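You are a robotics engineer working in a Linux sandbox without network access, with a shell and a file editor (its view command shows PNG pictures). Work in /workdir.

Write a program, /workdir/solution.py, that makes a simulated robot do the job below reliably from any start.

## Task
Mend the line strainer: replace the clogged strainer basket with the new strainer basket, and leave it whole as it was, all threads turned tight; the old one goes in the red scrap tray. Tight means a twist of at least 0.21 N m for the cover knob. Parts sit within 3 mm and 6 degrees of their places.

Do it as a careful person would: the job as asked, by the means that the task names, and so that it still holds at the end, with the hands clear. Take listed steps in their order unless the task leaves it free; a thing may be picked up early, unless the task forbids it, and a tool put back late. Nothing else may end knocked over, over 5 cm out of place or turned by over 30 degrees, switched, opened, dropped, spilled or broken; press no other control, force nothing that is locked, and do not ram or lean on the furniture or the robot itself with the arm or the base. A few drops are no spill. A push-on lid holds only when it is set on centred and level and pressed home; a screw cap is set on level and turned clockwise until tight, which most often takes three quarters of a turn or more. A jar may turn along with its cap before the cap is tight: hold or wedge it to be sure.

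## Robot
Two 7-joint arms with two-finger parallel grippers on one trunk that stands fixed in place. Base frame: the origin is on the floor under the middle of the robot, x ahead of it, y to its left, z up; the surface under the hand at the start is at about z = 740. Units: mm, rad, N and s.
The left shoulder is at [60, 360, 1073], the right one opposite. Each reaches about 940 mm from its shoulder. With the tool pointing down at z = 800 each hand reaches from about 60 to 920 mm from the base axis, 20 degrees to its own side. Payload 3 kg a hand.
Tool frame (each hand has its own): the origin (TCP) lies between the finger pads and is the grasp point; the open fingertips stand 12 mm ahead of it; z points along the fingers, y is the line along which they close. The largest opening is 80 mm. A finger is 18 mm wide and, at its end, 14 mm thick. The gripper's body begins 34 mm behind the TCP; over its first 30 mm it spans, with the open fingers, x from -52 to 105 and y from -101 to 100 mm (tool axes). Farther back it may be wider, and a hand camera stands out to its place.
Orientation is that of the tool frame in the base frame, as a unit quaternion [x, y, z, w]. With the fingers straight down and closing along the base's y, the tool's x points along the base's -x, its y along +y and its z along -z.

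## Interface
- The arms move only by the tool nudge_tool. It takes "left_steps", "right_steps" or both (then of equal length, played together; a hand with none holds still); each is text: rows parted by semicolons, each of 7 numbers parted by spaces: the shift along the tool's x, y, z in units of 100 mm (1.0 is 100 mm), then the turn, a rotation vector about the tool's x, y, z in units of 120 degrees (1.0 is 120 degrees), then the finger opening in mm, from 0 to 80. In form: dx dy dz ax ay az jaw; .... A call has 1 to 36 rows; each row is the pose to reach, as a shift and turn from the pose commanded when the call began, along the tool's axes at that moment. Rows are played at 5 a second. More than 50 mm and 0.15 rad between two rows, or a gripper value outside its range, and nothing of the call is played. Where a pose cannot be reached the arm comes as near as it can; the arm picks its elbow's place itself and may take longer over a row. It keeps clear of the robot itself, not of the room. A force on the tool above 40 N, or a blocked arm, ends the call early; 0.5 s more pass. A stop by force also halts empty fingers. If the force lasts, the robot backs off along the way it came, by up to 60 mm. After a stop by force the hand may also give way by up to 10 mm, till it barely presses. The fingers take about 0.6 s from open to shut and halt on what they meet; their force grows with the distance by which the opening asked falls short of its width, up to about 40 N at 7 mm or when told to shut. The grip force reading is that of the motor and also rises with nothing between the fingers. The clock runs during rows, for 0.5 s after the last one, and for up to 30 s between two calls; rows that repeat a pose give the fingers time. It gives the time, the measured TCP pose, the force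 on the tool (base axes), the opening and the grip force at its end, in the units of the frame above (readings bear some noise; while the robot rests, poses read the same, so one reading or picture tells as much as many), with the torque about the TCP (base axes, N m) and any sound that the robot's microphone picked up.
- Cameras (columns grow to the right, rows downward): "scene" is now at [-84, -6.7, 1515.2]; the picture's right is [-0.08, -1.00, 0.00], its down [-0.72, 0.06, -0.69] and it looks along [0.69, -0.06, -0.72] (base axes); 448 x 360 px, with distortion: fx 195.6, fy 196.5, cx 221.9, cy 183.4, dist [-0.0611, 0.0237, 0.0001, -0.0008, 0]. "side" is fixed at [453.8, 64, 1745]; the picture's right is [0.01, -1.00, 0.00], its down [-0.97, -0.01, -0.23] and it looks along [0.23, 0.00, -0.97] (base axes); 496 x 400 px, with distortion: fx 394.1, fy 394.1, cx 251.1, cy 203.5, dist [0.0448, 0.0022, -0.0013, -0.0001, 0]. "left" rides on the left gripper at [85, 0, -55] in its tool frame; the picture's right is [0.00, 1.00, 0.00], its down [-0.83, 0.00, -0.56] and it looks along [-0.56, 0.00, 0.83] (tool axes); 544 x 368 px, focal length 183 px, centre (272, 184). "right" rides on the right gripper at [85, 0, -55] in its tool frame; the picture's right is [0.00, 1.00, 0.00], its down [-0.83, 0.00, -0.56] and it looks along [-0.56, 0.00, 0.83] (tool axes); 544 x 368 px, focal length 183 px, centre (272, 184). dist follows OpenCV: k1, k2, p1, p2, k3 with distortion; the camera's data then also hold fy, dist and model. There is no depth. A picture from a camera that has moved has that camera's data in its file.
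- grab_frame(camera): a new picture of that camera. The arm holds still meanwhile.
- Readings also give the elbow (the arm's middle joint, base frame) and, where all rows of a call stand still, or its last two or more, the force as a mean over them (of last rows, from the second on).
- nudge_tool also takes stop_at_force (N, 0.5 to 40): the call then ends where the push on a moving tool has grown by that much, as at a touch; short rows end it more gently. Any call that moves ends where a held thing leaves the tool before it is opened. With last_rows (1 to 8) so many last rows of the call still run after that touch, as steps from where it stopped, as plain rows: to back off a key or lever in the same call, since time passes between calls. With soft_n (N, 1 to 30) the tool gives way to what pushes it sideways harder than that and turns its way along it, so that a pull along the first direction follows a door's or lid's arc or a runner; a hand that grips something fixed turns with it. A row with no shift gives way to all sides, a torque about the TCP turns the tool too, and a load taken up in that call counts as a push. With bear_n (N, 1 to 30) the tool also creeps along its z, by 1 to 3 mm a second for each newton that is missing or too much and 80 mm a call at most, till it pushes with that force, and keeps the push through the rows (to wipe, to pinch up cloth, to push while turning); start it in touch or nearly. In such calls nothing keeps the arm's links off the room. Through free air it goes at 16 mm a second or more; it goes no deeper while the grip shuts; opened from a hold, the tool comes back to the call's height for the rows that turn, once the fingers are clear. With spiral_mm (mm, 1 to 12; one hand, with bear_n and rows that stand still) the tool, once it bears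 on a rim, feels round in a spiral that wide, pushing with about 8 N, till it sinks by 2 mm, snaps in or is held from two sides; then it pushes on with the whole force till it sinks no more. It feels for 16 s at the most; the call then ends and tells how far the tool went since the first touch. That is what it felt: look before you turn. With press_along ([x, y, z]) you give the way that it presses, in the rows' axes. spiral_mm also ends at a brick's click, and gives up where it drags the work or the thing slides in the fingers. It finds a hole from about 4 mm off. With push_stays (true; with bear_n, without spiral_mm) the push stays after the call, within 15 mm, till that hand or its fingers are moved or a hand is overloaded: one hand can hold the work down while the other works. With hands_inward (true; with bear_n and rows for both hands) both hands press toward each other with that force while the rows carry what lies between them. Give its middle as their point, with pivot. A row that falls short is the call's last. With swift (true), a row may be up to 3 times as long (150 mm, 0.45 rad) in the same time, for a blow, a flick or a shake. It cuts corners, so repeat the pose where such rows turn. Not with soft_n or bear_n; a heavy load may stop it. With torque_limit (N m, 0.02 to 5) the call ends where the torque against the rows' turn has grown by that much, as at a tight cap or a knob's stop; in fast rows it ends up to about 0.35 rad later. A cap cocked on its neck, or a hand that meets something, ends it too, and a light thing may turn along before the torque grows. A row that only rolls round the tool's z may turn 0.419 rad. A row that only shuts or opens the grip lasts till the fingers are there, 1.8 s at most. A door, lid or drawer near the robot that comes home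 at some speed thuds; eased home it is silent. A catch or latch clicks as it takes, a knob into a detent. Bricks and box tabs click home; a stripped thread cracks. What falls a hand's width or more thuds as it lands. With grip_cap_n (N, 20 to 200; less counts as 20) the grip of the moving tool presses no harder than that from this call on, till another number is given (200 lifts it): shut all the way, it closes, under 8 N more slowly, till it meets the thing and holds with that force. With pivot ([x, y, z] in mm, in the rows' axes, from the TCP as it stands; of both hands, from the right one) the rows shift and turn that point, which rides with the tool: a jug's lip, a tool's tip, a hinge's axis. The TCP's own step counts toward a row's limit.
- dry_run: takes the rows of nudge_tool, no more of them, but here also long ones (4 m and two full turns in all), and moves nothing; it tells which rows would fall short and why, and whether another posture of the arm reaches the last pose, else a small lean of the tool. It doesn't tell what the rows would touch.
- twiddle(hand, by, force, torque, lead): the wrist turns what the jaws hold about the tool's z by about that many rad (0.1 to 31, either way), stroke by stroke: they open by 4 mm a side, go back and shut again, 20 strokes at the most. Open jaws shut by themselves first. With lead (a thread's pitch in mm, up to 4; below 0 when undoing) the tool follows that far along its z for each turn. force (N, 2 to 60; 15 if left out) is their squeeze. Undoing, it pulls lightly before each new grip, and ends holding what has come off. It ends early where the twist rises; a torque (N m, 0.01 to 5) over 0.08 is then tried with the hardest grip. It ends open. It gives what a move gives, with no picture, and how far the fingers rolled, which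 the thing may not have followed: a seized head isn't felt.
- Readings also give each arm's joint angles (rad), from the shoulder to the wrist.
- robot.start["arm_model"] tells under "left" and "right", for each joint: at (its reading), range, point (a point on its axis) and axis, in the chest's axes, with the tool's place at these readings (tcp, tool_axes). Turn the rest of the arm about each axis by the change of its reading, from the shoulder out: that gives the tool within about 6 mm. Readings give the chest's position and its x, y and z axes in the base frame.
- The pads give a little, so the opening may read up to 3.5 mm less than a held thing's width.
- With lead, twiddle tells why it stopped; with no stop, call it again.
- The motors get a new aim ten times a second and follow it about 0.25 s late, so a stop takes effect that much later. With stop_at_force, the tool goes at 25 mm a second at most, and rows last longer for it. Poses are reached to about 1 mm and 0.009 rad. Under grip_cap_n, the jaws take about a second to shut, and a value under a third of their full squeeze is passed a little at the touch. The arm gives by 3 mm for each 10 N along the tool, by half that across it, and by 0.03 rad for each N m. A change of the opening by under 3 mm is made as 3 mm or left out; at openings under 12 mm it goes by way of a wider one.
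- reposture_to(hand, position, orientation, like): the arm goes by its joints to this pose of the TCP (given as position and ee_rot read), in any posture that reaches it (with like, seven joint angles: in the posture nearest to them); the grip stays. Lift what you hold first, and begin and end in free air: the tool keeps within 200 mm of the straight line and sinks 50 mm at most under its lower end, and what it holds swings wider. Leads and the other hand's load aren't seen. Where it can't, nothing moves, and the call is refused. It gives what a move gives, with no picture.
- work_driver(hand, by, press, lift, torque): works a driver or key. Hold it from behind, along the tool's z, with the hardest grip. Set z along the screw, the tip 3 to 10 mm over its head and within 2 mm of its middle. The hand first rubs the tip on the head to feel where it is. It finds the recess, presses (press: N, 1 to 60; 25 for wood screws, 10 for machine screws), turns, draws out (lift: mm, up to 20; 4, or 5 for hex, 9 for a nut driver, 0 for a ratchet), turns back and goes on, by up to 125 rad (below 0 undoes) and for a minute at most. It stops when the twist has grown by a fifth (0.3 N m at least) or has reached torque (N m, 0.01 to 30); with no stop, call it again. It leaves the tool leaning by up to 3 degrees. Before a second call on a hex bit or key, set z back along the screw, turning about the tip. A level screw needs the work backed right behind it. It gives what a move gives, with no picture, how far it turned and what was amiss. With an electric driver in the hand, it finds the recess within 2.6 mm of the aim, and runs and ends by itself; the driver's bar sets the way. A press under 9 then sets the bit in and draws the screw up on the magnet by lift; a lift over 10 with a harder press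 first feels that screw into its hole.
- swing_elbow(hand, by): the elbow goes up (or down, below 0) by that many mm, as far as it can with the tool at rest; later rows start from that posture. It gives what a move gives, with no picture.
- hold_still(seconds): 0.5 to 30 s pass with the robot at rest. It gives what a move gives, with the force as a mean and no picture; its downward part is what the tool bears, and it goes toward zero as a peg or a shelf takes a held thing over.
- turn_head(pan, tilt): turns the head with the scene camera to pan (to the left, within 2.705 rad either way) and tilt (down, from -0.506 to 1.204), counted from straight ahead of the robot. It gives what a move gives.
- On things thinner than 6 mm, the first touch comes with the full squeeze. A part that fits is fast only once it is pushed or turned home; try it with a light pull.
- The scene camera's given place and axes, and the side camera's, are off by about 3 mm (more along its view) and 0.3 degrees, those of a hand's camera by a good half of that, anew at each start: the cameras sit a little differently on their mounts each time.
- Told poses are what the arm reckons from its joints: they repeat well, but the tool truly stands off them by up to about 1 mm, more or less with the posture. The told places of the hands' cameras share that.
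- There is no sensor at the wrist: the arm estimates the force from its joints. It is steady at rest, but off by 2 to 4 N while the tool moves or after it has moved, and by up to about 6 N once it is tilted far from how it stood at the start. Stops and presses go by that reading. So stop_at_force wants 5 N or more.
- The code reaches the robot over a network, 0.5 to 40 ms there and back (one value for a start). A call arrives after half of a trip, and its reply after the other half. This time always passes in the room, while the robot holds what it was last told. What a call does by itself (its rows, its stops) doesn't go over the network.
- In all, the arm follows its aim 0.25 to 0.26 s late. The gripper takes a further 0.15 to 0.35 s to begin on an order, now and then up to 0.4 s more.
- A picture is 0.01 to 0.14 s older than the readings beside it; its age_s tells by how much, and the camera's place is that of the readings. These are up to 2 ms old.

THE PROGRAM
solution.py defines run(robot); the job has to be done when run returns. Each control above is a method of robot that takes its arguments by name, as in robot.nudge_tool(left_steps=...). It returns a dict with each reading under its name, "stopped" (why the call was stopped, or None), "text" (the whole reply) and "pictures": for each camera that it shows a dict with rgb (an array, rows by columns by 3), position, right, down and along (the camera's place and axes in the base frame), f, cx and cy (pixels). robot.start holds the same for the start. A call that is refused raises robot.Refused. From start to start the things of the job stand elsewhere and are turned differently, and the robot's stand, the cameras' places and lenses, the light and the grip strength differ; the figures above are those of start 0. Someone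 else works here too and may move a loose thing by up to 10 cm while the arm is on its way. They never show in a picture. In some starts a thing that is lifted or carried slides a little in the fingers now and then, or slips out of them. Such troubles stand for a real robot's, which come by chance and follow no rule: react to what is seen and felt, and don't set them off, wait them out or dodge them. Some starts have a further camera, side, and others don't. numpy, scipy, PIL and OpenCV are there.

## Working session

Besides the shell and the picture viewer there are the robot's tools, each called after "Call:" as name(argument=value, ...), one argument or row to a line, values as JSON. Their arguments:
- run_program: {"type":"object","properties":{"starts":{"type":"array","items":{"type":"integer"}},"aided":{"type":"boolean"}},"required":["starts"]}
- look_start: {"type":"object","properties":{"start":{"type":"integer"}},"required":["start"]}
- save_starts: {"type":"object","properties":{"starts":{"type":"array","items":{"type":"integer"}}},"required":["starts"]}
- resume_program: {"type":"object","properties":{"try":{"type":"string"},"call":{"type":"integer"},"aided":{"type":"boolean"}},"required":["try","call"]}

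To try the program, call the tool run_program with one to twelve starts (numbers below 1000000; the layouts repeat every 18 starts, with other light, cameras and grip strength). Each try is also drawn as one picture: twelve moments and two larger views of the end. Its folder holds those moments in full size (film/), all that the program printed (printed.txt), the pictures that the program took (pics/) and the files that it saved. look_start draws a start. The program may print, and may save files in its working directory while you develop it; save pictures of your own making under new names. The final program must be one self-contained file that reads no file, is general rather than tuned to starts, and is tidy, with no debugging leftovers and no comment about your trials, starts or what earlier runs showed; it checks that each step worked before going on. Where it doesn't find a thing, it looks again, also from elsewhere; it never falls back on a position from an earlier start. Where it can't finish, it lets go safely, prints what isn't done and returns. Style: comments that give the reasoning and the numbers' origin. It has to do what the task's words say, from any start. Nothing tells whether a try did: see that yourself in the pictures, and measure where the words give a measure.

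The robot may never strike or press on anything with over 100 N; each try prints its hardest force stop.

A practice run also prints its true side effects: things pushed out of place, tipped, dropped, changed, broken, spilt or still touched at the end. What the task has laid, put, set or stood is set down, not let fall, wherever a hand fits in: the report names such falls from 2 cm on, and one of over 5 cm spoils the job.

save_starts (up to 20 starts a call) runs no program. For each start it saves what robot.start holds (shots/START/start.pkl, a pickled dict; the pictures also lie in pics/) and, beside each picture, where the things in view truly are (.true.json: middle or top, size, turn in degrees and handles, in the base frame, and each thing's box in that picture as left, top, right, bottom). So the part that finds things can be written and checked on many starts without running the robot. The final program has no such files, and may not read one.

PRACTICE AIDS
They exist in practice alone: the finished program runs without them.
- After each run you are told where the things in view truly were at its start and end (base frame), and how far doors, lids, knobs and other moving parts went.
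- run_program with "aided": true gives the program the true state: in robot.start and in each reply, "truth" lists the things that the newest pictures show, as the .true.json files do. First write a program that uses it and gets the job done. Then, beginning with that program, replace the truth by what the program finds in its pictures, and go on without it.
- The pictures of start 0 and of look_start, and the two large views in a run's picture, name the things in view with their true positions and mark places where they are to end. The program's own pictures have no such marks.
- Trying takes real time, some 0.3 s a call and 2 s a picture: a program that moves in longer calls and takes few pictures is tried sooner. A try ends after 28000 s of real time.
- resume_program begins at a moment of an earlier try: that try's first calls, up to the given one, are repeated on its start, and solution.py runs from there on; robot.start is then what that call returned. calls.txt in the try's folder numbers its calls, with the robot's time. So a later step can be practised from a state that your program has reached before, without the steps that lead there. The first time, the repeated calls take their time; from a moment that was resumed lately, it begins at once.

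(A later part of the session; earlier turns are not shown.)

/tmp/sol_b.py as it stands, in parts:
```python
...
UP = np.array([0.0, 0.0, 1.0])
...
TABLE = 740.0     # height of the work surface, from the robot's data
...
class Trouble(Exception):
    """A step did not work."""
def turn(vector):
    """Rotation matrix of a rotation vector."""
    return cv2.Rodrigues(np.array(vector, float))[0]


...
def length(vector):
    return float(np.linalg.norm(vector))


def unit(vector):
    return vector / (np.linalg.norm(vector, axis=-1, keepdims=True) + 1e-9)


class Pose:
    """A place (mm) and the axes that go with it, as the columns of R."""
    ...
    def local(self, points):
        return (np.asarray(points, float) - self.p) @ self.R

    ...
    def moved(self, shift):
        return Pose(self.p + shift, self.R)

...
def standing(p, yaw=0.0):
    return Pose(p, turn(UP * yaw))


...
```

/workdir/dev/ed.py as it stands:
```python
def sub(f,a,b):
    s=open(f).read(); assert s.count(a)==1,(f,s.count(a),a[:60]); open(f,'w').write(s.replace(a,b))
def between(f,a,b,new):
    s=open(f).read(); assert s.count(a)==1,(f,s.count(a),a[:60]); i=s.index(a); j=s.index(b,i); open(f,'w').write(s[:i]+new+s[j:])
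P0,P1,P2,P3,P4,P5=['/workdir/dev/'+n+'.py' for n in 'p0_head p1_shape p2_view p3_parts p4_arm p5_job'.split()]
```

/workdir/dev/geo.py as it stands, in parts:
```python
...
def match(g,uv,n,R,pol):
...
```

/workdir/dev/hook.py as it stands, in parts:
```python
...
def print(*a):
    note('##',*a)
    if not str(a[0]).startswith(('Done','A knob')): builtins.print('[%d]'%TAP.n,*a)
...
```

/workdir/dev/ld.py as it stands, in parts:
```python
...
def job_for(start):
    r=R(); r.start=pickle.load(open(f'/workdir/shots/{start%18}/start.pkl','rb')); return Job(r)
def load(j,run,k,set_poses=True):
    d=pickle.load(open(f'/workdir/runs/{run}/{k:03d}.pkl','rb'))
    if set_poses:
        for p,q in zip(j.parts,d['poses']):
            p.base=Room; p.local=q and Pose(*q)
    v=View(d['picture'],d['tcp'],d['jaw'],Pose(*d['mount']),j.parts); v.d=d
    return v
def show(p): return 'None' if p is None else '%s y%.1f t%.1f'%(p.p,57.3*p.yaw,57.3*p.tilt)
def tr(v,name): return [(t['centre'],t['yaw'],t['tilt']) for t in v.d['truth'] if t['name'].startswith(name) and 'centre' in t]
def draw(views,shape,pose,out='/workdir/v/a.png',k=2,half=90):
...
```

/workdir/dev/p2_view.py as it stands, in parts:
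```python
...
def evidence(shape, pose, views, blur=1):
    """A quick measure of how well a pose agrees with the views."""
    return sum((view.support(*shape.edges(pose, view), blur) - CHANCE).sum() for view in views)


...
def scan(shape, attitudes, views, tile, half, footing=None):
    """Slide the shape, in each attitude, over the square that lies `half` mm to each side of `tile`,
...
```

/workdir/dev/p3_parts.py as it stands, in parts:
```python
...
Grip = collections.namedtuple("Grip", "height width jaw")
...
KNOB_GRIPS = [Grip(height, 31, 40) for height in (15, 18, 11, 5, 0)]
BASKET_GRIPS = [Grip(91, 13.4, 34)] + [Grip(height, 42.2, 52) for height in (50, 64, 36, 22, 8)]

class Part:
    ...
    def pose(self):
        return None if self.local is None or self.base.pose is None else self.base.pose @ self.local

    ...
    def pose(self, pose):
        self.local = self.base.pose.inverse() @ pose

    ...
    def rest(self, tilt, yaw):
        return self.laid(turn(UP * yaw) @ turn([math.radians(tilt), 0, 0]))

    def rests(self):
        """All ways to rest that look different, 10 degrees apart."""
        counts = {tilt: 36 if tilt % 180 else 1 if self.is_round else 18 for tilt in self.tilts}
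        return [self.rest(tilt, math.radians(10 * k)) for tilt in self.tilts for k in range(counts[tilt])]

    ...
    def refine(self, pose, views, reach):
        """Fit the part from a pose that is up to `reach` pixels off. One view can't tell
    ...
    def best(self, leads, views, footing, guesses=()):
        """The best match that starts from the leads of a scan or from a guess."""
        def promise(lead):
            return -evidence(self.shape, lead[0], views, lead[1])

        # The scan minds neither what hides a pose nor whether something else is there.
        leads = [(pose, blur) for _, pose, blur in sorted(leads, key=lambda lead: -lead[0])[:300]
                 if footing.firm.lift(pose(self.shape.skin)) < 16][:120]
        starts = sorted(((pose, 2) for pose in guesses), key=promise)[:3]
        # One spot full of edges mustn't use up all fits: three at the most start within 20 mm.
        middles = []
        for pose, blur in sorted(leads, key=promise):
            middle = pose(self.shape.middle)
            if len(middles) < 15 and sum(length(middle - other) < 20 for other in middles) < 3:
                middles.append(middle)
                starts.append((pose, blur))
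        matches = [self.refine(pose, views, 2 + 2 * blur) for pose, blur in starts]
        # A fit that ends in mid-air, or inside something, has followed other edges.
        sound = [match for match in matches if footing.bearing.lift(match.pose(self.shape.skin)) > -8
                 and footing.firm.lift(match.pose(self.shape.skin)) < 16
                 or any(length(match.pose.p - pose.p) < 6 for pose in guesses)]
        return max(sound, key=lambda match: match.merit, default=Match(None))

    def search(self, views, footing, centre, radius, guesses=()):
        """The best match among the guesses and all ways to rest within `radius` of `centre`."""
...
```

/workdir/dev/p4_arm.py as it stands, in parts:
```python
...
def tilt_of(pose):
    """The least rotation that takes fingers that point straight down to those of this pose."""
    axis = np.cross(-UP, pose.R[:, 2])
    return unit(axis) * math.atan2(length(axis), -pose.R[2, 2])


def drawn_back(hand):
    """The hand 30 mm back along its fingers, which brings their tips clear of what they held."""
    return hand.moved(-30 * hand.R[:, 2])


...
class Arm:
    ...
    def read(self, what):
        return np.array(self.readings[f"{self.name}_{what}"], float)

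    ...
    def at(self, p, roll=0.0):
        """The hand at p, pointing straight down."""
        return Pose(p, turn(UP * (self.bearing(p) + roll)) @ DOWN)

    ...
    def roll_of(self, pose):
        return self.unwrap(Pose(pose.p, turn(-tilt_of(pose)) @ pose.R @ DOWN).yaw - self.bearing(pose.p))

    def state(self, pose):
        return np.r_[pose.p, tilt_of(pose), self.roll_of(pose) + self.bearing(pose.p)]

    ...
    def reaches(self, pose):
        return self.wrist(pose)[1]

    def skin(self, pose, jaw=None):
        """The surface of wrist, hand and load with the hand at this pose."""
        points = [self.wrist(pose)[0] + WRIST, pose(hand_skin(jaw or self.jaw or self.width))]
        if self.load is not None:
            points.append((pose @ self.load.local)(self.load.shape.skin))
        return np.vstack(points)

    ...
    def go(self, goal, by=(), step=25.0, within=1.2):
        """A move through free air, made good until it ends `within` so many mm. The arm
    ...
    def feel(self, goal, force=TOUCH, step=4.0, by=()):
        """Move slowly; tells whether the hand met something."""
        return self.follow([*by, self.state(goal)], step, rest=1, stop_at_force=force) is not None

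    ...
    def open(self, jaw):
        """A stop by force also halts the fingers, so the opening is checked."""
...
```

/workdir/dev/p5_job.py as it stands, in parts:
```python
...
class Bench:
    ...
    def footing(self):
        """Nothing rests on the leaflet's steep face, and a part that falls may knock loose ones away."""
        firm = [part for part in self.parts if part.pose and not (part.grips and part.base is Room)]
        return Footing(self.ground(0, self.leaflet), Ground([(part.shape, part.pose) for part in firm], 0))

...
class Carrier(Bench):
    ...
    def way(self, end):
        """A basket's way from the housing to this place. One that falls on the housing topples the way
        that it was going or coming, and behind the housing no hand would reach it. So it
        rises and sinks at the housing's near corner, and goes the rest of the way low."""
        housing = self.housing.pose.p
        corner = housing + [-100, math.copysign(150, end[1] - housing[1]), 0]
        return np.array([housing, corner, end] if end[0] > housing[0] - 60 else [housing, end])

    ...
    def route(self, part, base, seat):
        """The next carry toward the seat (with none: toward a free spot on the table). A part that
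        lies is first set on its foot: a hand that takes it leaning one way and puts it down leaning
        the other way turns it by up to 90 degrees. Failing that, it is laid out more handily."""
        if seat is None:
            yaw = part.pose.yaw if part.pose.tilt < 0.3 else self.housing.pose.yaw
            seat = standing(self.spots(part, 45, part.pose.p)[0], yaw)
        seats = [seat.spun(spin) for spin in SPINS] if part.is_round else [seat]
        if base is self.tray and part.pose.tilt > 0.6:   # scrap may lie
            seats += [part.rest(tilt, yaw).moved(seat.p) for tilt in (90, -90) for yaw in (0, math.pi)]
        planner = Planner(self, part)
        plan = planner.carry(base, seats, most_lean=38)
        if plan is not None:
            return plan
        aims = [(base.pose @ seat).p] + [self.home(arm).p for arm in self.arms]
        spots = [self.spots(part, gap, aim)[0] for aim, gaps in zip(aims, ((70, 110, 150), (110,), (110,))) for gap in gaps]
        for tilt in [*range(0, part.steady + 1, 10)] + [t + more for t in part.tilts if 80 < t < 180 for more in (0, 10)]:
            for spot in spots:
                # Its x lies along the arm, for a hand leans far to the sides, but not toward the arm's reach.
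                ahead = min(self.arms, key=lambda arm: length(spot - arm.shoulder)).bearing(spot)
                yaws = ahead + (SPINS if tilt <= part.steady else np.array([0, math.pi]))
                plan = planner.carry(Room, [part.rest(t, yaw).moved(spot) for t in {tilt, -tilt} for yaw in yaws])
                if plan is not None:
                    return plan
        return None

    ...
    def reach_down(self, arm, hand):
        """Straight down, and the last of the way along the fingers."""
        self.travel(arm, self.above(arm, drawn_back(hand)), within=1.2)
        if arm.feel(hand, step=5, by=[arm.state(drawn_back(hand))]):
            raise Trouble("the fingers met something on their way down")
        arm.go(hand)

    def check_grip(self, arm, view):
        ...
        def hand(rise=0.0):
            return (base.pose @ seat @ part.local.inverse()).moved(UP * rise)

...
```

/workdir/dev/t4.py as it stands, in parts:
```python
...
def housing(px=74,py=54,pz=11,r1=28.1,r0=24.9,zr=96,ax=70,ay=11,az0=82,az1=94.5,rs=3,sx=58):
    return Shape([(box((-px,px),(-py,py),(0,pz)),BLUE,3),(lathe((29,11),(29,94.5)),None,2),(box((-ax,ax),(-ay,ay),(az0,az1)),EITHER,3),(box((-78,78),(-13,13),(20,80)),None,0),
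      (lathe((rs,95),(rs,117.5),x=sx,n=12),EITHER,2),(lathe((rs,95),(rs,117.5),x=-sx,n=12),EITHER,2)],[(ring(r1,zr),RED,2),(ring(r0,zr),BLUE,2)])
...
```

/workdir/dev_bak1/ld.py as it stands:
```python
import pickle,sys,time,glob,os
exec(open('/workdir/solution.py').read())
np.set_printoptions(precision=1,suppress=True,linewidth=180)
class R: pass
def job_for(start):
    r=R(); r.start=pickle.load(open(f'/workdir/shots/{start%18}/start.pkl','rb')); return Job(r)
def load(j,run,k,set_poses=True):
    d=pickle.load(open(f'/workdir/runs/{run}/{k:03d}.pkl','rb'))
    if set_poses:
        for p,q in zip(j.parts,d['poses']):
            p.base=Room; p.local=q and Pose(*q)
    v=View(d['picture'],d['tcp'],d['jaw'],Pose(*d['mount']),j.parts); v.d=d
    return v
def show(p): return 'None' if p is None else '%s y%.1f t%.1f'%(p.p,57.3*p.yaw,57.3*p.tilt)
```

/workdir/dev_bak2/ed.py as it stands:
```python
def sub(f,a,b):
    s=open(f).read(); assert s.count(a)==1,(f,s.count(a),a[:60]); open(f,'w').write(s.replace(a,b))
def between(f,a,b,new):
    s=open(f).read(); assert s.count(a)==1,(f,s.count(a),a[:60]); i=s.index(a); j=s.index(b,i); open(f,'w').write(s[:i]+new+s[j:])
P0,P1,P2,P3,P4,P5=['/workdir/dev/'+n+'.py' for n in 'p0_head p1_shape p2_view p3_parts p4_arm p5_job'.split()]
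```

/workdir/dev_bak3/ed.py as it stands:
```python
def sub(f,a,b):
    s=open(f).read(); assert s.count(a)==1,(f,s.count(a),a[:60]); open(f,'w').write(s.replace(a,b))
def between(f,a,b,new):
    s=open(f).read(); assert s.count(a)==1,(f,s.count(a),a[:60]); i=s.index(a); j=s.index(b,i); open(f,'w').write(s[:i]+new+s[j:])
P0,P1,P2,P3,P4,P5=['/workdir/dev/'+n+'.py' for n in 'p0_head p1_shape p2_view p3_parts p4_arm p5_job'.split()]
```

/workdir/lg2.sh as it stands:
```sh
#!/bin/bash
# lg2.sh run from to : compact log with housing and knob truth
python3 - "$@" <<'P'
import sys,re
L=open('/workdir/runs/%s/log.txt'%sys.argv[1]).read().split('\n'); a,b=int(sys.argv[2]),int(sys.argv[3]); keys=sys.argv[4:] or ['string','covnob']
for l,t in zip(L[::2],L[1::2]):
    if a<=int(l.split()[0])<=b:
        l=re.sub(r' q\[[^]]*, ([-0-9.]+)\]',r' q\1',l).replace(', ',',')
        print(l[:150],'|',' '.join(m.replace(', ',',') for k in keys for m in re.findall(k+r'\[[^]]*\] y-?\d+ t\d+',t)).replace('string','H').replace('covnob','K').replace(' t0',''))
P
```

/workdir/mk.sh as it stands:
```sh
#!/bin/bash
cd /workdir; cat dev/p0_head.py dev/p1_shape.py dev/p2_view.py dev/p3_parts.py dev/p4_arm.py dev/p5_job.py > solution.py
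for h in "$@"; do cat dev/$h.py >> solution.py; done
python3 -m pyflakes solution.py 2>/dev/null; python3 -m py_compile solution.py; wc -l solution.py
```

```bash
cd /workdir && cat > /tmp/d.py <<'E'
exec(open('/workdir/dev/ld.py').read())
j=job_for(5)
for ks,part,mid,yaw in (((32,33),j.new,[609,137],156),((19,20),j.old,[561,31],180)):
    V=[load(j,'035_start5',k) for k in ks]
    p=part.rest(90,math.radians(yaw)).moved([*mid,TABLE]); m=part.refine(p,V,4); print(show(m.pose),m.share,m.found,m.merit,[evidence(part.shape,m.pose,[v],2) for v in V])
    for c in ([600,129],[560,9],[560,59]):
        L=scan(part.shape,part.rests(),V,np.array([*c,TABLE]),25,j.footing())
        print('  ',c,[('%.2f'%s,(q(part.shape.middle)).round().tolist(),round(57.3*q.yaw),b) for s,q,b in L[:4]])
    if ks[0]==32: draw(V,part.shape,m.pose,k=3,half=70)
E
python3 /tmp/d.py
```

```text
[588.8  92.3 760.3] y156.0 t90.0 0.5301204819277109 132 51.239999999999995 [np.float64(39.14829864931994), np.float64(17.305600385755017)]
   [600, 129] [('0.62', [615.0, 134.0, 761.0], 150, 3), ('0.54', [600.0, 109.0, 761.0], -30, 3), ('0.51', [605.0, 109.0, 761.0], -20, 3), ('0.50', [615.0, 134.0, 761.0], 160, 3)]
   [560, 9] [('0.20', [535.0, 14.0, 768.0], -160, 3), ('0.18', [535.0, 14.0, 765.0], 0, 3), ('0.18', [535.0, 14.0, 779.0], 10, 3), ('0.17', [545.0, 14.0, 786.0], 20, 3)]
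   [560, 59] [('0.32', [535.0, 44.0, 774.0], -170, 3), ('0.30', [535.0, 44.0, 784.0], -160, 3), ('0.30', [535.0, 64.0, 771.0], 0, 3), ('0.24', [535.0, 64.0, 782.0], -10, 3)]
[562.3 -19.1 761.6] y-179.6 t90.0 0.8095238095238095 153 119.16000000000001 [np.float64(60.99260604975583), np.float64(25.869266872668028)]
   [600, 129] [('0.38', [604.0, 104.0, 761.0], 150, 2), ('0.27', [575.0, 104.0, 761.0], -90, 2), ('0.27', [604.0, 104.0, 761.0], 90, 2), ('0.23', [600.0, 104.0, 761.0], 100, 2)]
   [560, 9] [('0.65', [571.0, 2.0, 761.0], -10, 3), ('0.64', [571.0, 2.0, 761.0], 0, 3), ('0.61', [571.0, 29.0, 761.0], -170, 3), ('0.60', [576.0, 29.0, 761.0], -160, 3)]
   [560, 59] [('0.61', [575.0, 54.0, 761.0], 180, 3), ('0.60', [575.0, 34.0, 761.0], -170, 3), ('0.52', [565.0, 34.0, 761.0], -160, 3), ('0.42', [575.0, 49.0, 761.0], 170, 3)]
```

View /workdir/v/a.png

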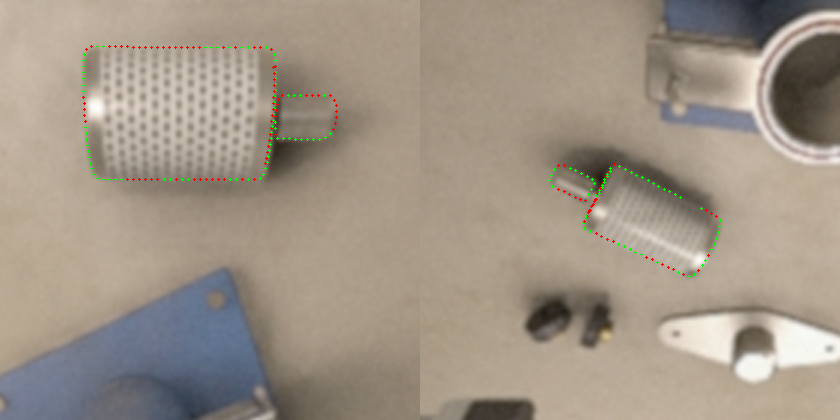

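```bash
cd /workdir && python3 - <<'E'
exec(open('/workdir/dev/ed.py').read())
sub(P3,'''        # A fit that ends in mid-air, or inside''','''        # A round part that lies looks much alike end for end, so the best fits are also tried that way.
        flip = Pose(2 * self.shape.bodies[0].mean(0), turn([math.pi, 0, 0]))
        matches += [self.refine(match.pose @ flip, views, 4) for match in sorted(matches, key=lambda m: -m.merit)[:3]
                    if self.is_round and match.pose.tilt > 1]
        # A fit that ends in mid-air, or inside''')
E
./mk.sh; cat > /tmp/d.py <<'E'
exec(open('/workdir/dev/ld.py').read())
j=job_for(5); V=[load(j,'035_start5',k) for k in (32,33)]
t=time.time(); m=j.new.search(V,j.footing(),np.array([699,79,0.]),140); print(show(m.pose),m.share,m.found,time.time()-t)
V=[load(j,'035_start5',k) for k in (19,20)]
t=time.time(); m=j.old.search(V,j.footing(),np.array([692,9,0.]),140); print(show(m.pose),m.share,m.found,time.time()-t)
E
python3 /tmp/d.py; grep -n "Trying again: the fingers met" -B7 -A6 runs/035_start3/out.txt | cut -c1-160; ./lg2.sh 035_start3 258 260 newket; ./mk.sh hook drop dropb
```

```text
1595 solution.py
[595.1  89.4 754.1] y-24.0 t90.0 0.610655737704918 149 8.709800004959106
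[566.7 -18.3 747.1] y-2.8 t86.7 0.651685393258427 116 9.48010778427124
62-[240 t561] ## INJECTED DROP new basket [673.5 119.  852.7] y-15.7 t0.0
63-[242 t563] ## Trying again: the new basket slipped out of the fingers
64-[249 t575]   search new basket pic 41 s0.77 f167 [670.2 128.7 763.4] y-156.9 t90.0 err [-1.3 -0.6  2.4] truetilt 90 20s
65-[253 t598]   search new basket pic 43 s0.42 f26 [717.9  48.8 790.2] y90.4 t0.0 err [  65.9 -126.2   78.9] truetilt 90 1s
66-[253 t598]   accept new basket pic 43 True s0.79 f255 [669.9 129.3 761.9] y22.7 t90.0 err [-1.2  0.2  0.9] truetilt 90
67-[253 t598]  route new basket left lean 20->60 roll -0.9->1.3 h 91.0 to [723.2 237.3 743.5] y153.8 t10.0 2.6s
68-[258 t612]   accept new basket pic 45 True s0.76 f355 [669.9 129.5 760. ] y22.2 t89.5 err [-1.   0.5 -0.6] truetilt 90
69:[260 t620] ## Trying again: the fingers met something on their way down
70-[262 t626]  route new basket left lean 15->55 roll -0.9->1.3 h 91.0 to [726.9 244.8 746.9] y139.7 t20.0 2.6s
71-[266 t636]   accept new basket pic 47 True s0.76 f346 [669.9 129.7 760.1] y22.3 t89.5 err [-1.1  0.6 -0.5] truetilt 90
72-[273 t654]   grip new basket pic 48 d [ 0.7  0.8 -0.5] rot [ 0.7 -0.5 -0. ] err [-0.4 -0.1 -0.2] truetilt 21
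73-[275 t657]   let go new basket off [-0.1  0.1 -0.8] F [-1.7  1.2 -0.5]
74-[282 t672]   search new basket pic 50 s0.81 f202 [726.4 247.1 741.4] y2.2 t0.2 err [-0.8 -1.   1.1] truetilt 0 19s
75-[286 t693]   search new basket pic 52 s0.84 f243 [726.2 247.5 741. ] y-1.8 t0.0 err [-0.8 -0.5  0.7] truetilt 0 3s
259 t618.3 l r25  p[622.6,219.3,790.3] F[0.5,0.6,0.3] T[-0.27,0.07,0.04] w33.8 q-0.28  | newket[652,175,761] y22 t90
260 t620.4 l r8 stop=6.0 p[632.7,214.9,764.1] F[-0.7,-0.3,-0.3] T[-0.15,0.04,0.0] w33.8 q-0.29 stopped in row 8 (left hand): the force on the tool cha | newket[652,175,761] y22 t90
1713 solution.py
```

Call:
run_program(
  starts=[5,7,17,8,14,16],
  aided=true,
)

```text
start 5: the program ran to its end; ended at 1320 s after 610 calls; force stops 0; side effects: none; picture: runs/036_start5/film.png
truly, at the start (base frame, mm): new strainer basket middle [820.0, 144.0, 789.0], turned -73.0 degrees; strainer cover middle [720.0, 50.0, 853.0], turned -90.0 degrees; cover knob middle [720.0, 108.0, 852.0], turned -90.0 degrees; cover knob middle [720.0, -8.0, 852.0], turned -90.0 degrees; red scrap tray top [662.0, -173.0, 744.0], turned -81.0 degrees; strainer housing middle [720.0, 50.0, 799.0], turned -90.0 degrees; red scrap tray middle [662.0, -173.0, 755.0], turned -81.0 degrees
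truly, at the end (base frame, mm): new strainer basket middle [719.0, 50.0, 811.0], turned -90.0 degrees; strainer cover middle [719.0, 50.0, 853.0], turned -90.0 degrees; cover knob middle [719.0, 108.0, 852.0], turned -16.0 degrees; cover knob middle [719.0, -8.0, 852.0], turned -28.0 degrees; clogged strainer basket middle [660.0, -173.0, 793.0], turned 34.0 degrees; red scrap tray top [662.0, -173.0, 744.0], turned -81.0 degrees; red scrap tray middle [662.0, -173.0, 755.0], turned -81.0 degrees
[161] INJECTED DROP clogged basket [682.2  -6.8 878.3] y90.2 t0.1
[163] Trying again: the clogged basket slipped out of the fingers
[174] Trying again: no hand could take the clogged basket where it lay
[217] INJECTED DROP new basket [682.4 107.4 870.4] y-9.0 t0.2
[219] Trying again: the new basket slipped out of the fingers
[230] Trying again: no hand could take the new basket where it lay
[240] Trying again: no hand could take the new basket where it lay
[259] Trying again: the fingers met something on their way down
[261] Trying again: no hand could take the new basket where it lay

start 7: the program ran to its end; ended at 818 s after 315 calls; force stops 0; side effects: none; picture: runs/036_start7/film.png
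truly, at the start (base frame, mm): new strainer basket middle [908.0, 157.0, 789.0], turned -90.0 degrees; strainer cover middle [770.0, 50.0, 853.0], turned -90.0 degrees; cover knob middle [770.0, 108.0, 852.0], turned -90.0 degrees; cover knob middle [770.0, -8.0, 852.0], turned -90.0 degrees; red scrap tray top [836.0, -140.0, 744.0], turned -83.0 degrees; strainer housing middle [770.0, 50.0, 799.0], turned -90.0 degrees; red scrap tray middle [836.0, -140.0, 755.0], turned -83.0 degrees
truly, at the end (base frame, mm): new strainer basket middle [908.0, 157.0, 789.0], turned -90.0 degrees; strainer cover middle [550.0, 49.0, 757.0], turned -91.0 degrees; cover knob middle [650.0, 110.0, 749.0], turned 15.0 degrees; cover knob middle [650.0, -10.0, 749.0], turned 39.0 degrees; clogged strainer basket middle [588.0, 429.0, 790.0], turned -94.0 degrees; red scrap tray top [836.0, -140.0, 744.0], turned -83.0 degrees
[179] INJECTED DROP clogged basket [730.4 -11.6 866.5] y90.0 t0.1
[181] Trying again: the clogged basket slipped out of the fingers
[199] Trying again: the fingers met something on their way down
[314] Giving up: it didn't work in 10 tries. Not done: put the clogged basket in the scrap tray; put the new basket in the housing; put the cover back; screw the second knob tight; screw the first knob tight; see that the clogged basket is still in the tray.

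start 17: the program ran to its end; ended at 979 s after 485 calls; force stops 0; side effects: none; picture: runs/036_start17/film.png
truly, at the start (base frame, mm): new strainer basket middle [850.0, 140.0, 789.0], turned 130.0 degrees; strainer cover middle [720.0, 0.0, 853.0], turned -90.0 degrees; cover knob middle [720.0, 58.0, 852.0], turned -90.0 degrees; cover knob middle [720.0, -58.0, 852.0], turned -90.0 degrees; red scrap tray top [804.0, -234.0, 744.0], turned -62.0 degrees; strainer housing middle [720.0, 0.0, 799.0], turned -90.0 degrees; red scrap tray middle [804.0, -234.0, 755.0], turned -62.0 degrees
truly, at the end (base frame, mm): new strainer basket middle [719.0, 0.0, 811.0], turned 115.0 degrees; strainer cover middle [719.0, 0.0, 853.0], turned -91.0 degrees; cover knob middle [720.0, 58.0, 852.0], turned -43.0 degrees; cover knob middle [719.0, -58.0, 852.0], turned -16.0 degrees; clogged strainer basket middle [802.0, -232.0, 765.0], turned -62.0 degrees; red scrap tray top [804.0, -234.0, 744.0], turned -62.0 degrees
[173] INJECTED DROP clogged basket [674.  -68.8 856. ] y89.6 t0.1
[175] Trying again: the clogged basket slipped out of the fingers
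[218] INJECTED DROP new basket [704.6  22.2 870.1] y-13.1 t0.3
[220] Trying again: the new basket slipped out of the fingers

start 8: the program ran to its end; ended at 936 s after 267 calls; force stops 0; side effects: strainer clogged was dropped, not set down; picture: runs/036_start8/film.png
truly, at the start (base frame, mm): new strainer basket middle [822.0, 230.0, 789.0], turned 1.0 degrees; strainer cover middle [720.0, 50.0, 853.0], turned -90.0 degrees; cover knob middle [720.0, 108.0, 852.0], turned -90.0 degrees; cover knob middle [720.0, -8.0, 852.0], turned -90.0 degrees; red scrap tray top [746.0, -183.0, 744.0], turned -106.0 degrees; red scrap tray middle [746.0, -183.0, 755.0], turned -106.0 degrees; strainer housing middle [720.0, 50.0, 799.0], turned -90.0 degrees
truly, at the end (base frame, mm): new strainer basket middle [822.0, 230.0, 789.0], turned 1.0 degrees; strainer cover middle [500.0, 49.0, 757.0], turned -90.0 degrees; cover knob middle [600.0, 110.0, 749.0], turned 15.0 degrees; cover knob middle [599.0, -11.0, 749.0], turned 27.0 degrees; clogged strainer basket middle [690.0, 2.0, 803.0], turned -95.0 degrees; red scrap tray top [746.0, -183.0, 744.0], turned -106.0 degrees
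[164] INJECTED DROP clogged basket [683.5  -3.7 879.4] y90.1 t0.3
[166] Trying again: the clogged basket slipped out of the fingers
[177] Trying again: no hand could take the clogged basket where it lay
[187] Trying again: no hand could take the clogged basket where it lay
[206] Trying again: no hand could take the clogged basket where it lay
[216] Trying again: no hand could take the clogged basket where it lay
[226] Trying again: no hand could take the clogged basket where it lay
[236] Trying again: no hand could take the clogged basket where it lay
[246] Trying again: no hand could take the clogged basket where it lay
[256] Trying again: no hand could take the clogged basket where it lay
[266] Trying again: no hand could take the clogged basket where it lay
[266] Giving up: it didn't work in 10 tries. Not done: put the clogged basket in the scrap tray; put the new basket in the housing; put the cover back; screw the second knob tight; screw the first knob tight; see that the clogged basket is still in the tray.

start 14: the program ran to its end; ended at 1058 s after 496 calls; force stops 0; side effects: none; picture: runs/036_start14/film.png
truly, at the start (base frame, mm): new strainer basket middle [680.0, 279.0, 789.0], turned 127.0 degrees; strainer cover middle [720.0, 150.0, 853.0], turned -90.0 degrees; cover knob middle [720.0, 208.0, 852.0], turned -90.0 degrees; cover knob middle [720.0, 92.0, 852.0], turned -90.0 degrees; red scrap tray top [689.0, -63.0, 744.0], turned -117.0 degrees; red scrap tray middle [689.0, -63.0, 755.0], turned -117.0 degrees; strainer housing middle [720.0, 150.0, 799.0], turned -90.0 degrees
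truly, at the end (base frame, mm): new strainer basket middle [719.0, 150.0, 811.0], turned 172.0 degrees; strainer cover middle [720.0, 150.0, 853.0], turned -90.0 degrees; cover knob middle [720.0, 208.0, 852.0], turned -18.0 degrees; cover knob middle [720.0, 92.0, 852.0], turned 5.0 degrees; clogged strainer basket middle [690.0, -66.0, 765.0], turned 63.0 degrees; red scrap tray top [689.0, -65.0, 744.0], turned -117.0 degrees
[157] INJECTED DROP clogged basket [664.1  65.9 791.2] y89.8 t0.0
[159] Trying again: the clogged basket slipped out of the fingers
[200] INJECTED DROP new basket [668.3 224.9 772.6] y-0.5 t0.4
[202] Trying again: the new basket slipped out of the fingers

start 16: the program ran to its end; ended at 974 s after 469 calls; force stops 0; side effects: none; picture: runs/036_start16/film.png
truly, at the start (base frame, mm): new strainer basket middle [537.0, 43.0, 789.0], turned 54.0 degrees; strainer cover middle [720.0, 50.0, 853.0], turned -90.0 degrees; cover knob middle [720.0, 108.0, 852.0], turned -90.0 degrees; cover knob middle [720.0, -8.0, 852.0], turned -90.0 degrees; red scrap tray top [794.0, -183.0, 744.0], turned -86.0 degrees; red scrap tray middle [794.0, -183.0, 755.0], turned -86.0 degrees; strainer housing middle [720.0, 50.0, 799.0], turned -90.0 degrees
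truly, at the end (base frame, mm): new strainer basket middle [718.0, 48.0, 811.0], turned 61.0 degrees; strainer cover middle [720.0, 48.0, 853.0], turned -90.0 degrees; cover knob middle [719.0, 107.0, 852.0], turned -17.0 degrees; cover knob middle [719.0, -9.0, 852.0], turned -7.0 degrees; clogged strainer basket middle [791.0, -183.0, 793.0], turned -104.0 degrees; red scrap tray top [794.0, -183.0, 744.0], turned -86.0 degrees
[159] INJECTED DROP clogged basket [704.3  26.9 859.3] y90.1 t0.0
[161] Trying again: the clogged basket slipped out of the fingers
[195] INJECTED DROP new basket [650.6  48.2 774. ] y-9.2 t0.3
[197] Trying again: the new basket slipped out of the fingers
```

```bash
cd /workdir && f(){ awk '/INJECTED/{f=1} f' runs/036_start$1/out.txt | grep -v "search\|accept hous\|accept scrap\| grip " | sed 's/clogged basket/old/;s/new basket/new/;s/truetilt/tt/' | cut -c1-140; }; echo == 7; f 7 | head -16; echo == 8; f 8 | head -17; echo == 5; f 5 | grep -A1 "push\|met some" | head -16
```

```text
== 7
[179 t391] ## INJECTED DROP old [730.4 -11.6 866.5] y90.0 t0.1
[181 t394] ## Trying again: the old slipped out of the fingers
[192 t440]   accept old pic 24 True s0.79 f215 [729.3 -10.6 754.4] y1.7 t11.3 err [ 0.1 -0.7  0.2] tt 12
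[192 t440]  route old right lean 27->35 roll -0.2->0.4 h 91.0 to [ 837.  -141.4  744. ] y22.1 t0.0 1.7s
[197 t458]   accept old pic 26 True s0.81 f343 [729.8 -10.3 754.9] y1.7 t11.2 err [ 0.5 -0.5  0.6] tt 12
[199 t467] ## Trying again: the fingers met something on their way down
[201 t472]  route old left lean 11->0 roll 0.8->0.0 h 91.0 to [590.1 429.  740. ] y-7.6 t0.0 10.0s
[207 t494]   accept old pic 28 True s0.84 f257 [729.7  -9.7 754.5] y-4.6 t11.1 err [0.2 0.1 0.3] tt 11
[216 t518]   let go old off [-0.1  0.1 -0.3] F [-0.6  0.6  1.5]
[218 t520]  route old left lean 0->0 roll 0.0->0.0 h 91.0 to [590.1 429.  740. ] y-7.6 t0.0 31.9s
[220 t546]   accept old pic 30 True s0.82 f168 [589.2 429.1 740. ] y-7.6 t0.0 err [ 0.2  0.1 -0.3] tt 0
[231 t560]   let go old off [-0.5  0.5 -0.6] F [-0.9  1.5  3.4]
[233 t563]  route old left lean 0->0 roll 0.0->0.0 h 91.0 to [590.1 429.  740. ] y-7.6 t0.0 43.0s
[235 t592]   accept old pic 32 True s0.82 f169 [588.6 429.4 740. ] y-7.6 t0.0 err [ 0.6  0.4 -0.3] tt 0
[244 t603]   let go old off [ 0.4 -0.1 -0.3] F [1.7 0.2 1.5]
[246 t605]  route old left lean 0->0 roll 0.0->0.0 h 91.0 to [590.1 429.  740. ] y-7.6 t0.0 51.6s
== 8
[164 t345] ## INJECTED DROP old [683.5  -3.7 879.4] y90.1 t0.3
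[166 t348] ## Trying again: the old slipped out of the fingers
[177 t383]   accept old pic 22 True s0.84 f215 [683.8  -4.3 753.3] y0.3 t9.4 err [-0.7 -0.3 -0.7] tt 8
[177 t383]  route None 5s
[177 t383]  push None 11s
[177 t383] ## Trying again: no hand could take the old where it lay
[187 t435]   accept old pic 26 True s0.85 f214 [685.2  -3.2 753.3] y0.1 t8.2 err [-0.2  0.2 -0.5] tt 8
[187 t435]  route None 5s
[187 t435]  push None 8s
[187 t435] ## Trying again: no hand could take the old where it lay
[199 t505]   accept old pic 30 False s0.44 f105 [720.9  48.8 772.3] y-89.8 t0.0 err [30.9 46.8 19. ] tt 8
[206 t556]   accept old pic 33 True s0.77 f189 [685.5  -2.8 753.8] y1.7 t7.9 err [-0.1  0.3  0.1] tt 8
[206 t556]  route None 8s
[206 t556]  push None 9s
[206 t556] ## Trying again: no hand could take the old where it lay
[216 t620]   accept old pic 37 True s0.77 f188 [685.4  -2.6 754.4] y1.7 t7.9 err [-0.1  0.5  0.6] tt 8
[216 t620]  route None 8s
== 5
[174 t386]  push None 6s
[174 t386] ## Trying again: no hand could take the old where it lay
--
[230 t564]  push None 4s
[230 t564] ## Trying again: no hand could take the new where it lay
--
[240 t622]  push None 5s
[240 t622] ## Trying again: no hand could take the new where it lay
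--
[259 t717] ## Trying again: the fingers met something on their way down
[261 t721]  route None 5s
[261 t721]  push None 3s
[261 t721] ## Trying again: no hand could take the new where it lay
```

```bash
cd /workdir && ./mk.sh >/dev/null; ./lg2.sh 036_start7 198 199 cloket; ./lg2.sh 036_start5 258 259 newket; grep -B4 "^.259" runs/036_start5/out.txt | cut -c1-150; cat > /tmp/d.py <<'E'
exec(open('/workdir/dev/ld.py').read())
import re
for run,call,s,pi in (('035_start3',260,3,7),('036_start7',199,7,6),('036_start5',259,5,7)):
    j=job_for(s); ks=[k for k in range(1,80) if os.path.exists(f'/workdir/runs/{run}/{k:03d}.pkl') and pickle.load(open(f'/workdir/runs/{run}/{k:03d}.pkl','rb'))['call']<call]
    v0=load(j,run,ks[-2]); v=load(j,run,ks[-1]); l=[l for l in open(f'/workdir/runs/{run}/log.txt') if l.startswith('%d '%call)][0]
    p=np.array(re.search(r'p\[(.*?)\]',l).group(1).split(','),float); hand=Pose(p,v0.tool.R); arm=j.arms[v.d['hand']=='right']
    print(run,57.3*tilt_of(hand),arm.roll_of(hand),l[l.index('stopped'):][:150].strip())
    S=arm.skin(hand,34)
    for part in j.parts:
        if part.pose:
            d,i=cKDTree(part.pose(part.shape.skin)).query(S); k=d.argmin()
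            if d[k]<25: print('   ',part.name,'%.1f'%d[k],hand.local(S[k]),S[k])
    k=S[:,2].argmin(); print('    table %.1f'%(S[k,2]-TABLE),hand.local(S[k]))
E
python3 /tmp/d.py
```

```text
198 t465.2 r r29  p[727.1,2.9,874.5] F[1.8,-0.6,1.8] T[0.25,0.07,0.11] w34.4 q0.47  | cloket[735,-2,803] y-90 t12
199 t467.4 r r8 stop=6.0 p[739.9,4.1,846.8] F[1.0,-2.4,2.2] T[0.28,0.09,0.11] w34.4 q0.45 stopped in row 8 (right hand): the force on the tool changed | cloket[735,-2,803] y-90 t12
258 t714.5 r r3  p[674.3,100.8,868.6] F[0.6,-0.1,-1.5] T[-0.04,-0.29,0.19] w34.0 q1.98  | newket[689,101,803] y-79 t9
259 t716.7 r r8 stop=6.0 p[693.1,96.5,844.6] F[-0.9,0.6,-0.2] T[-0.2,-0.26,0.07] w34.0 q1.98 stopped in row 8 (right hand): the force on the tool chan | newket[689,101,803] y-79 t9
[250 t680]   search new basket pic 43 s0.81 f201 [684.1 107.  754.6] y-5.7 t9.1 err [ 0.1 -0.   0.7] truetilt 9 1s
[250 t680]   accept new basket pic 43 True s0.81 f201 [684.1 107.  754.6] y-5.7 t9.1 err [ 0.1 -0.   0.7] truetilt 9
[250 t680]  route new basket right lean 42->50 roll -1.0->1.3 h 91.0 to [ 480.3 -390.8  740. ] y85.8 t0.0 4.9s
[256 t707]   accept new basket pic 45 True s0.82 f379 [684.4 106.3 753.9] y-2.5 t9.1 err [ 0.7 -0.4  0. ] truetilt 9
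[259 t717] ## Trying again: the fingers met something on their way down
035_start3 [-18.5  -7.6   0. ] -0.9289930938476383 stopped in row 8 (left hand): the force on the tool changed by as much as was asked; the commanded pose now lies on the row's line, as far along as th
    new basket 8.8 [ 4.5 17.   2.5] [647.1 224.5 760.2]
    table 10.7 [ 9.  31.5 11. ]
036_start7 [  2.3 -26.4   0. ] -0.15065669515804103 stopped in row 8 (right hand): the force on the tool changed by as much as was asked; the commanded pose now lies on the row's line, as far along as t
    housing 2.3 [-9.  31.5 11. ] [742.7  37.2 837.3]
    clogged basket 8.1 [  9. -17.  11.] [742.4 -14.5 835. ]
    table 89.5 [ 9.  31.5 11. ]
036_start5 [-12.  -40.4   0. ] -1.0264115705375263 stopped in row 8 (right hand): the force on the tool changed by as much as was asked; the commanded pose now lies on the row's line, as far along as t
    housing 2.4 [ 4.5 26.7 11. ] [706.8 120.6 835.5]
    new basket 5.3 [ 9. 17. 11.] [700.3 113.1 831.7]
    table 75.5 [ 95.5 -24.  -49. ]
```

```bash
cd /workdir && python3 - <<'E'
exec(open('/workdir/dev/ed.py').read())
sub(P3,'''BASKET_GRIPS = [Grip(91, 13.4, 34)] + [Grip(height, 42.2, 52) for height in (50, 64, 36, 22, 8)]''','''BASKET_GRIPS = ([Grip(91, 13.4, 34), Grip(98, 13.4, 24)]                       # by the stem
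                + [Grip(height, 42.2, 52) for height in (50, 64, 36, 22, 8)])   # by the body''')
sub(P5,'''        if arm.feel(hand, step=5, by=[arm.state(drawn_back(hand))]):
            raise Trouble("the fingers met something on their way down")
        arm.go(hand)
''','''        if not arm.feel(hand, step=5, by=[arm.state(drawn_back(hand))]):
            arm.go(hand)
        elif length(arm.pose.p - hand.p) > 4:   # nearer than that, the pads still get hold
            raise Trouble("the fingers met something on their way down")
''')
between(P5,'''        aims = [(base.pose @ seat).p]''','''        for tilt in [*range(0, part.steady''','''        # Best is a spot near the seat; else one that both hands reach, for the other one to go on from.
        groups = [self.spots(part, gap, (base.pose @ seat).p) for gap in (70, 110, 150, 45)]
        shared = [[p for p in group if all(arm.reaches(arm.at(p)) for arm in self.arms)] for group in groups]
        spots = [group[0] for group in groups[:3] + shared if group]
''')
E
./mk.sh; cat > /tmp/d.py <<'E'
exec(open('/workdir/dev/ld.py').read())
for run,s,k,pi,p,y,t in (('036_start8',8,22,6,[683.8,-4.3,753.3],0,0),('036_start7',7,24,6,[729.3,-10.6,754.4],0,0),('036_start5',5,43,7,[684.1,107,754.6],0,0)):
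    j=job_for(s); V=[load(j,run,i) for i in (k-1,k)]; j.overviews=V; part=j.parts[pi]
    m=part.refine(standing(p),V,4); part.pose=m.pose; print(show(m.pose),m.share,m.pose(UP*91)-j.housing.pose.p)
    base,seat=(j.tray,standing(UP*4)) if pi==6 else (j.housing,j.seats[part][0])
    t=time.time(); p=j.route(part,base,seat); print('  ',p and (p.arm.name,p.grip,show(p.seat),57.3*tilt_of(part.pose@p.grasp)),time.time()-t)
E
python3 /tmp/d.py
```

```text
1599 solution.py
[685.6  -4.4 743.2] y2.2 t3.9 0.5497835497835498 [-33.7 -47.7  94. ]
   ('right', Grip(height=91, width=13.4, jaw=34), '[0. 0. 4.] y-75.0 t0.0', array([-3.9,  0.4,  0. ])) 2.0610599517822266
[730.4  -9.  752.9] y0.0 t0.0 0.37037037037037035 [-39.7 -58.1 103.9]
   ('right', Grip(height=91, width=13.4, jaw=34), '[0. 0. 4.] y-105.0 t0.0', array([ 2.5, -4.3,  0. ])) 6.716610670089722
[683.6 106.2 747.5] y2.0 t4.0 0.4351464435146444 [-33.   51.8  98.3]
   ('left', Grip(height=91, width=13.4, jaw=34), '[ 0.  0. 22.] y-105.0 t0.0', array([ 3.3,  2.3, -0. ])) 1.708033800125122
```

```bash
cd /workdir && cat > /tmp/d.py <<'E'
exec(open('/workdir/dev/ld.py').read())
for run,s,k,pi,p in (('036_start8',8,22,6,[683.8,-4.3,753.3]),('036_start8',8,26,6,[685.2,-3.2,753.3]),('036_start7',7,24,6,[729.3,-10.6,754.4]),('036_start5',5,43,7,[684.1,107,754.6])):
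    j=job_for(s); V=[load(j,run,i) for i in (k-1,k)]; j.overviews=V; part=j.parts[pi]
    ax=unit(np.array(tr(V[1],'clog' if pi==6 else 'new')[0][0])-p)
    m=part.refine(Pose(p,turn(np.cross(UP,ax))),V,3); part.pose=m.pose; print(show(m.pose),m.share,m.pose(UP*91)-j.housing.pose.p)
    base,seat=(j.tray,standing(UP*4)) if pi==6 else (j.housing,j.seats[part][0])
    t=time.time(); p=j.route(part,base,seat); print('  ',p and (p.arm.name,p.grip,show(p.seat),57.3*tilt_of(part.pose@p.grasp)),time.time()-t)
E
python3 /tmp/d.py
```

```text
[685.3  -3.2 753.3] y-1.0 t8.1 0.852589641434263 [-26.3 -43.  103.4]
   ('right', Grip(height=98, width=13.4, jaw=24), '[0. 0. 4.] y-90.0 t0.0', array([-3.7,  0.9,  0. ])) 1.3481247425079346
[685.2  -3.1 753.3] y1.7 t8.1 0.8650793650793651 [-26.4 -42.9 103.4]
   ('right', Grip(height=98, width=13.4, jaw=24), '[0. 0. 4.] y-75.0 t0.0', array([-6.1,  5.3,  0. ])) 1.3382079601287842
[728.9 -11.1 754.7] y-3.4 t11.9 0.7925925925925926 [-30.  -45.1 103.7]
   ('right', Grip(height=98, width=13.4, jaw=24), '[0. 0. 4.] y-105.0 t0.0', array([-5. , -1.8,  0. ])) 1.5031402111053467
[684.2 107.  754.8] y2.6 t9.0 0.7857142857142857 [-27.1  46.7 104.7]
   ('left', Grip(height=98, width=13.4, jaw=24), '[ 0.  0. 22.] y-90.0 t0.0', array([ 7. ,  5.7, -0. ])) 2.0376269817352295
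```

```bash
cd /workdir && ./mk.sh hook drop dropb
```

```text
1717 solution.py
```

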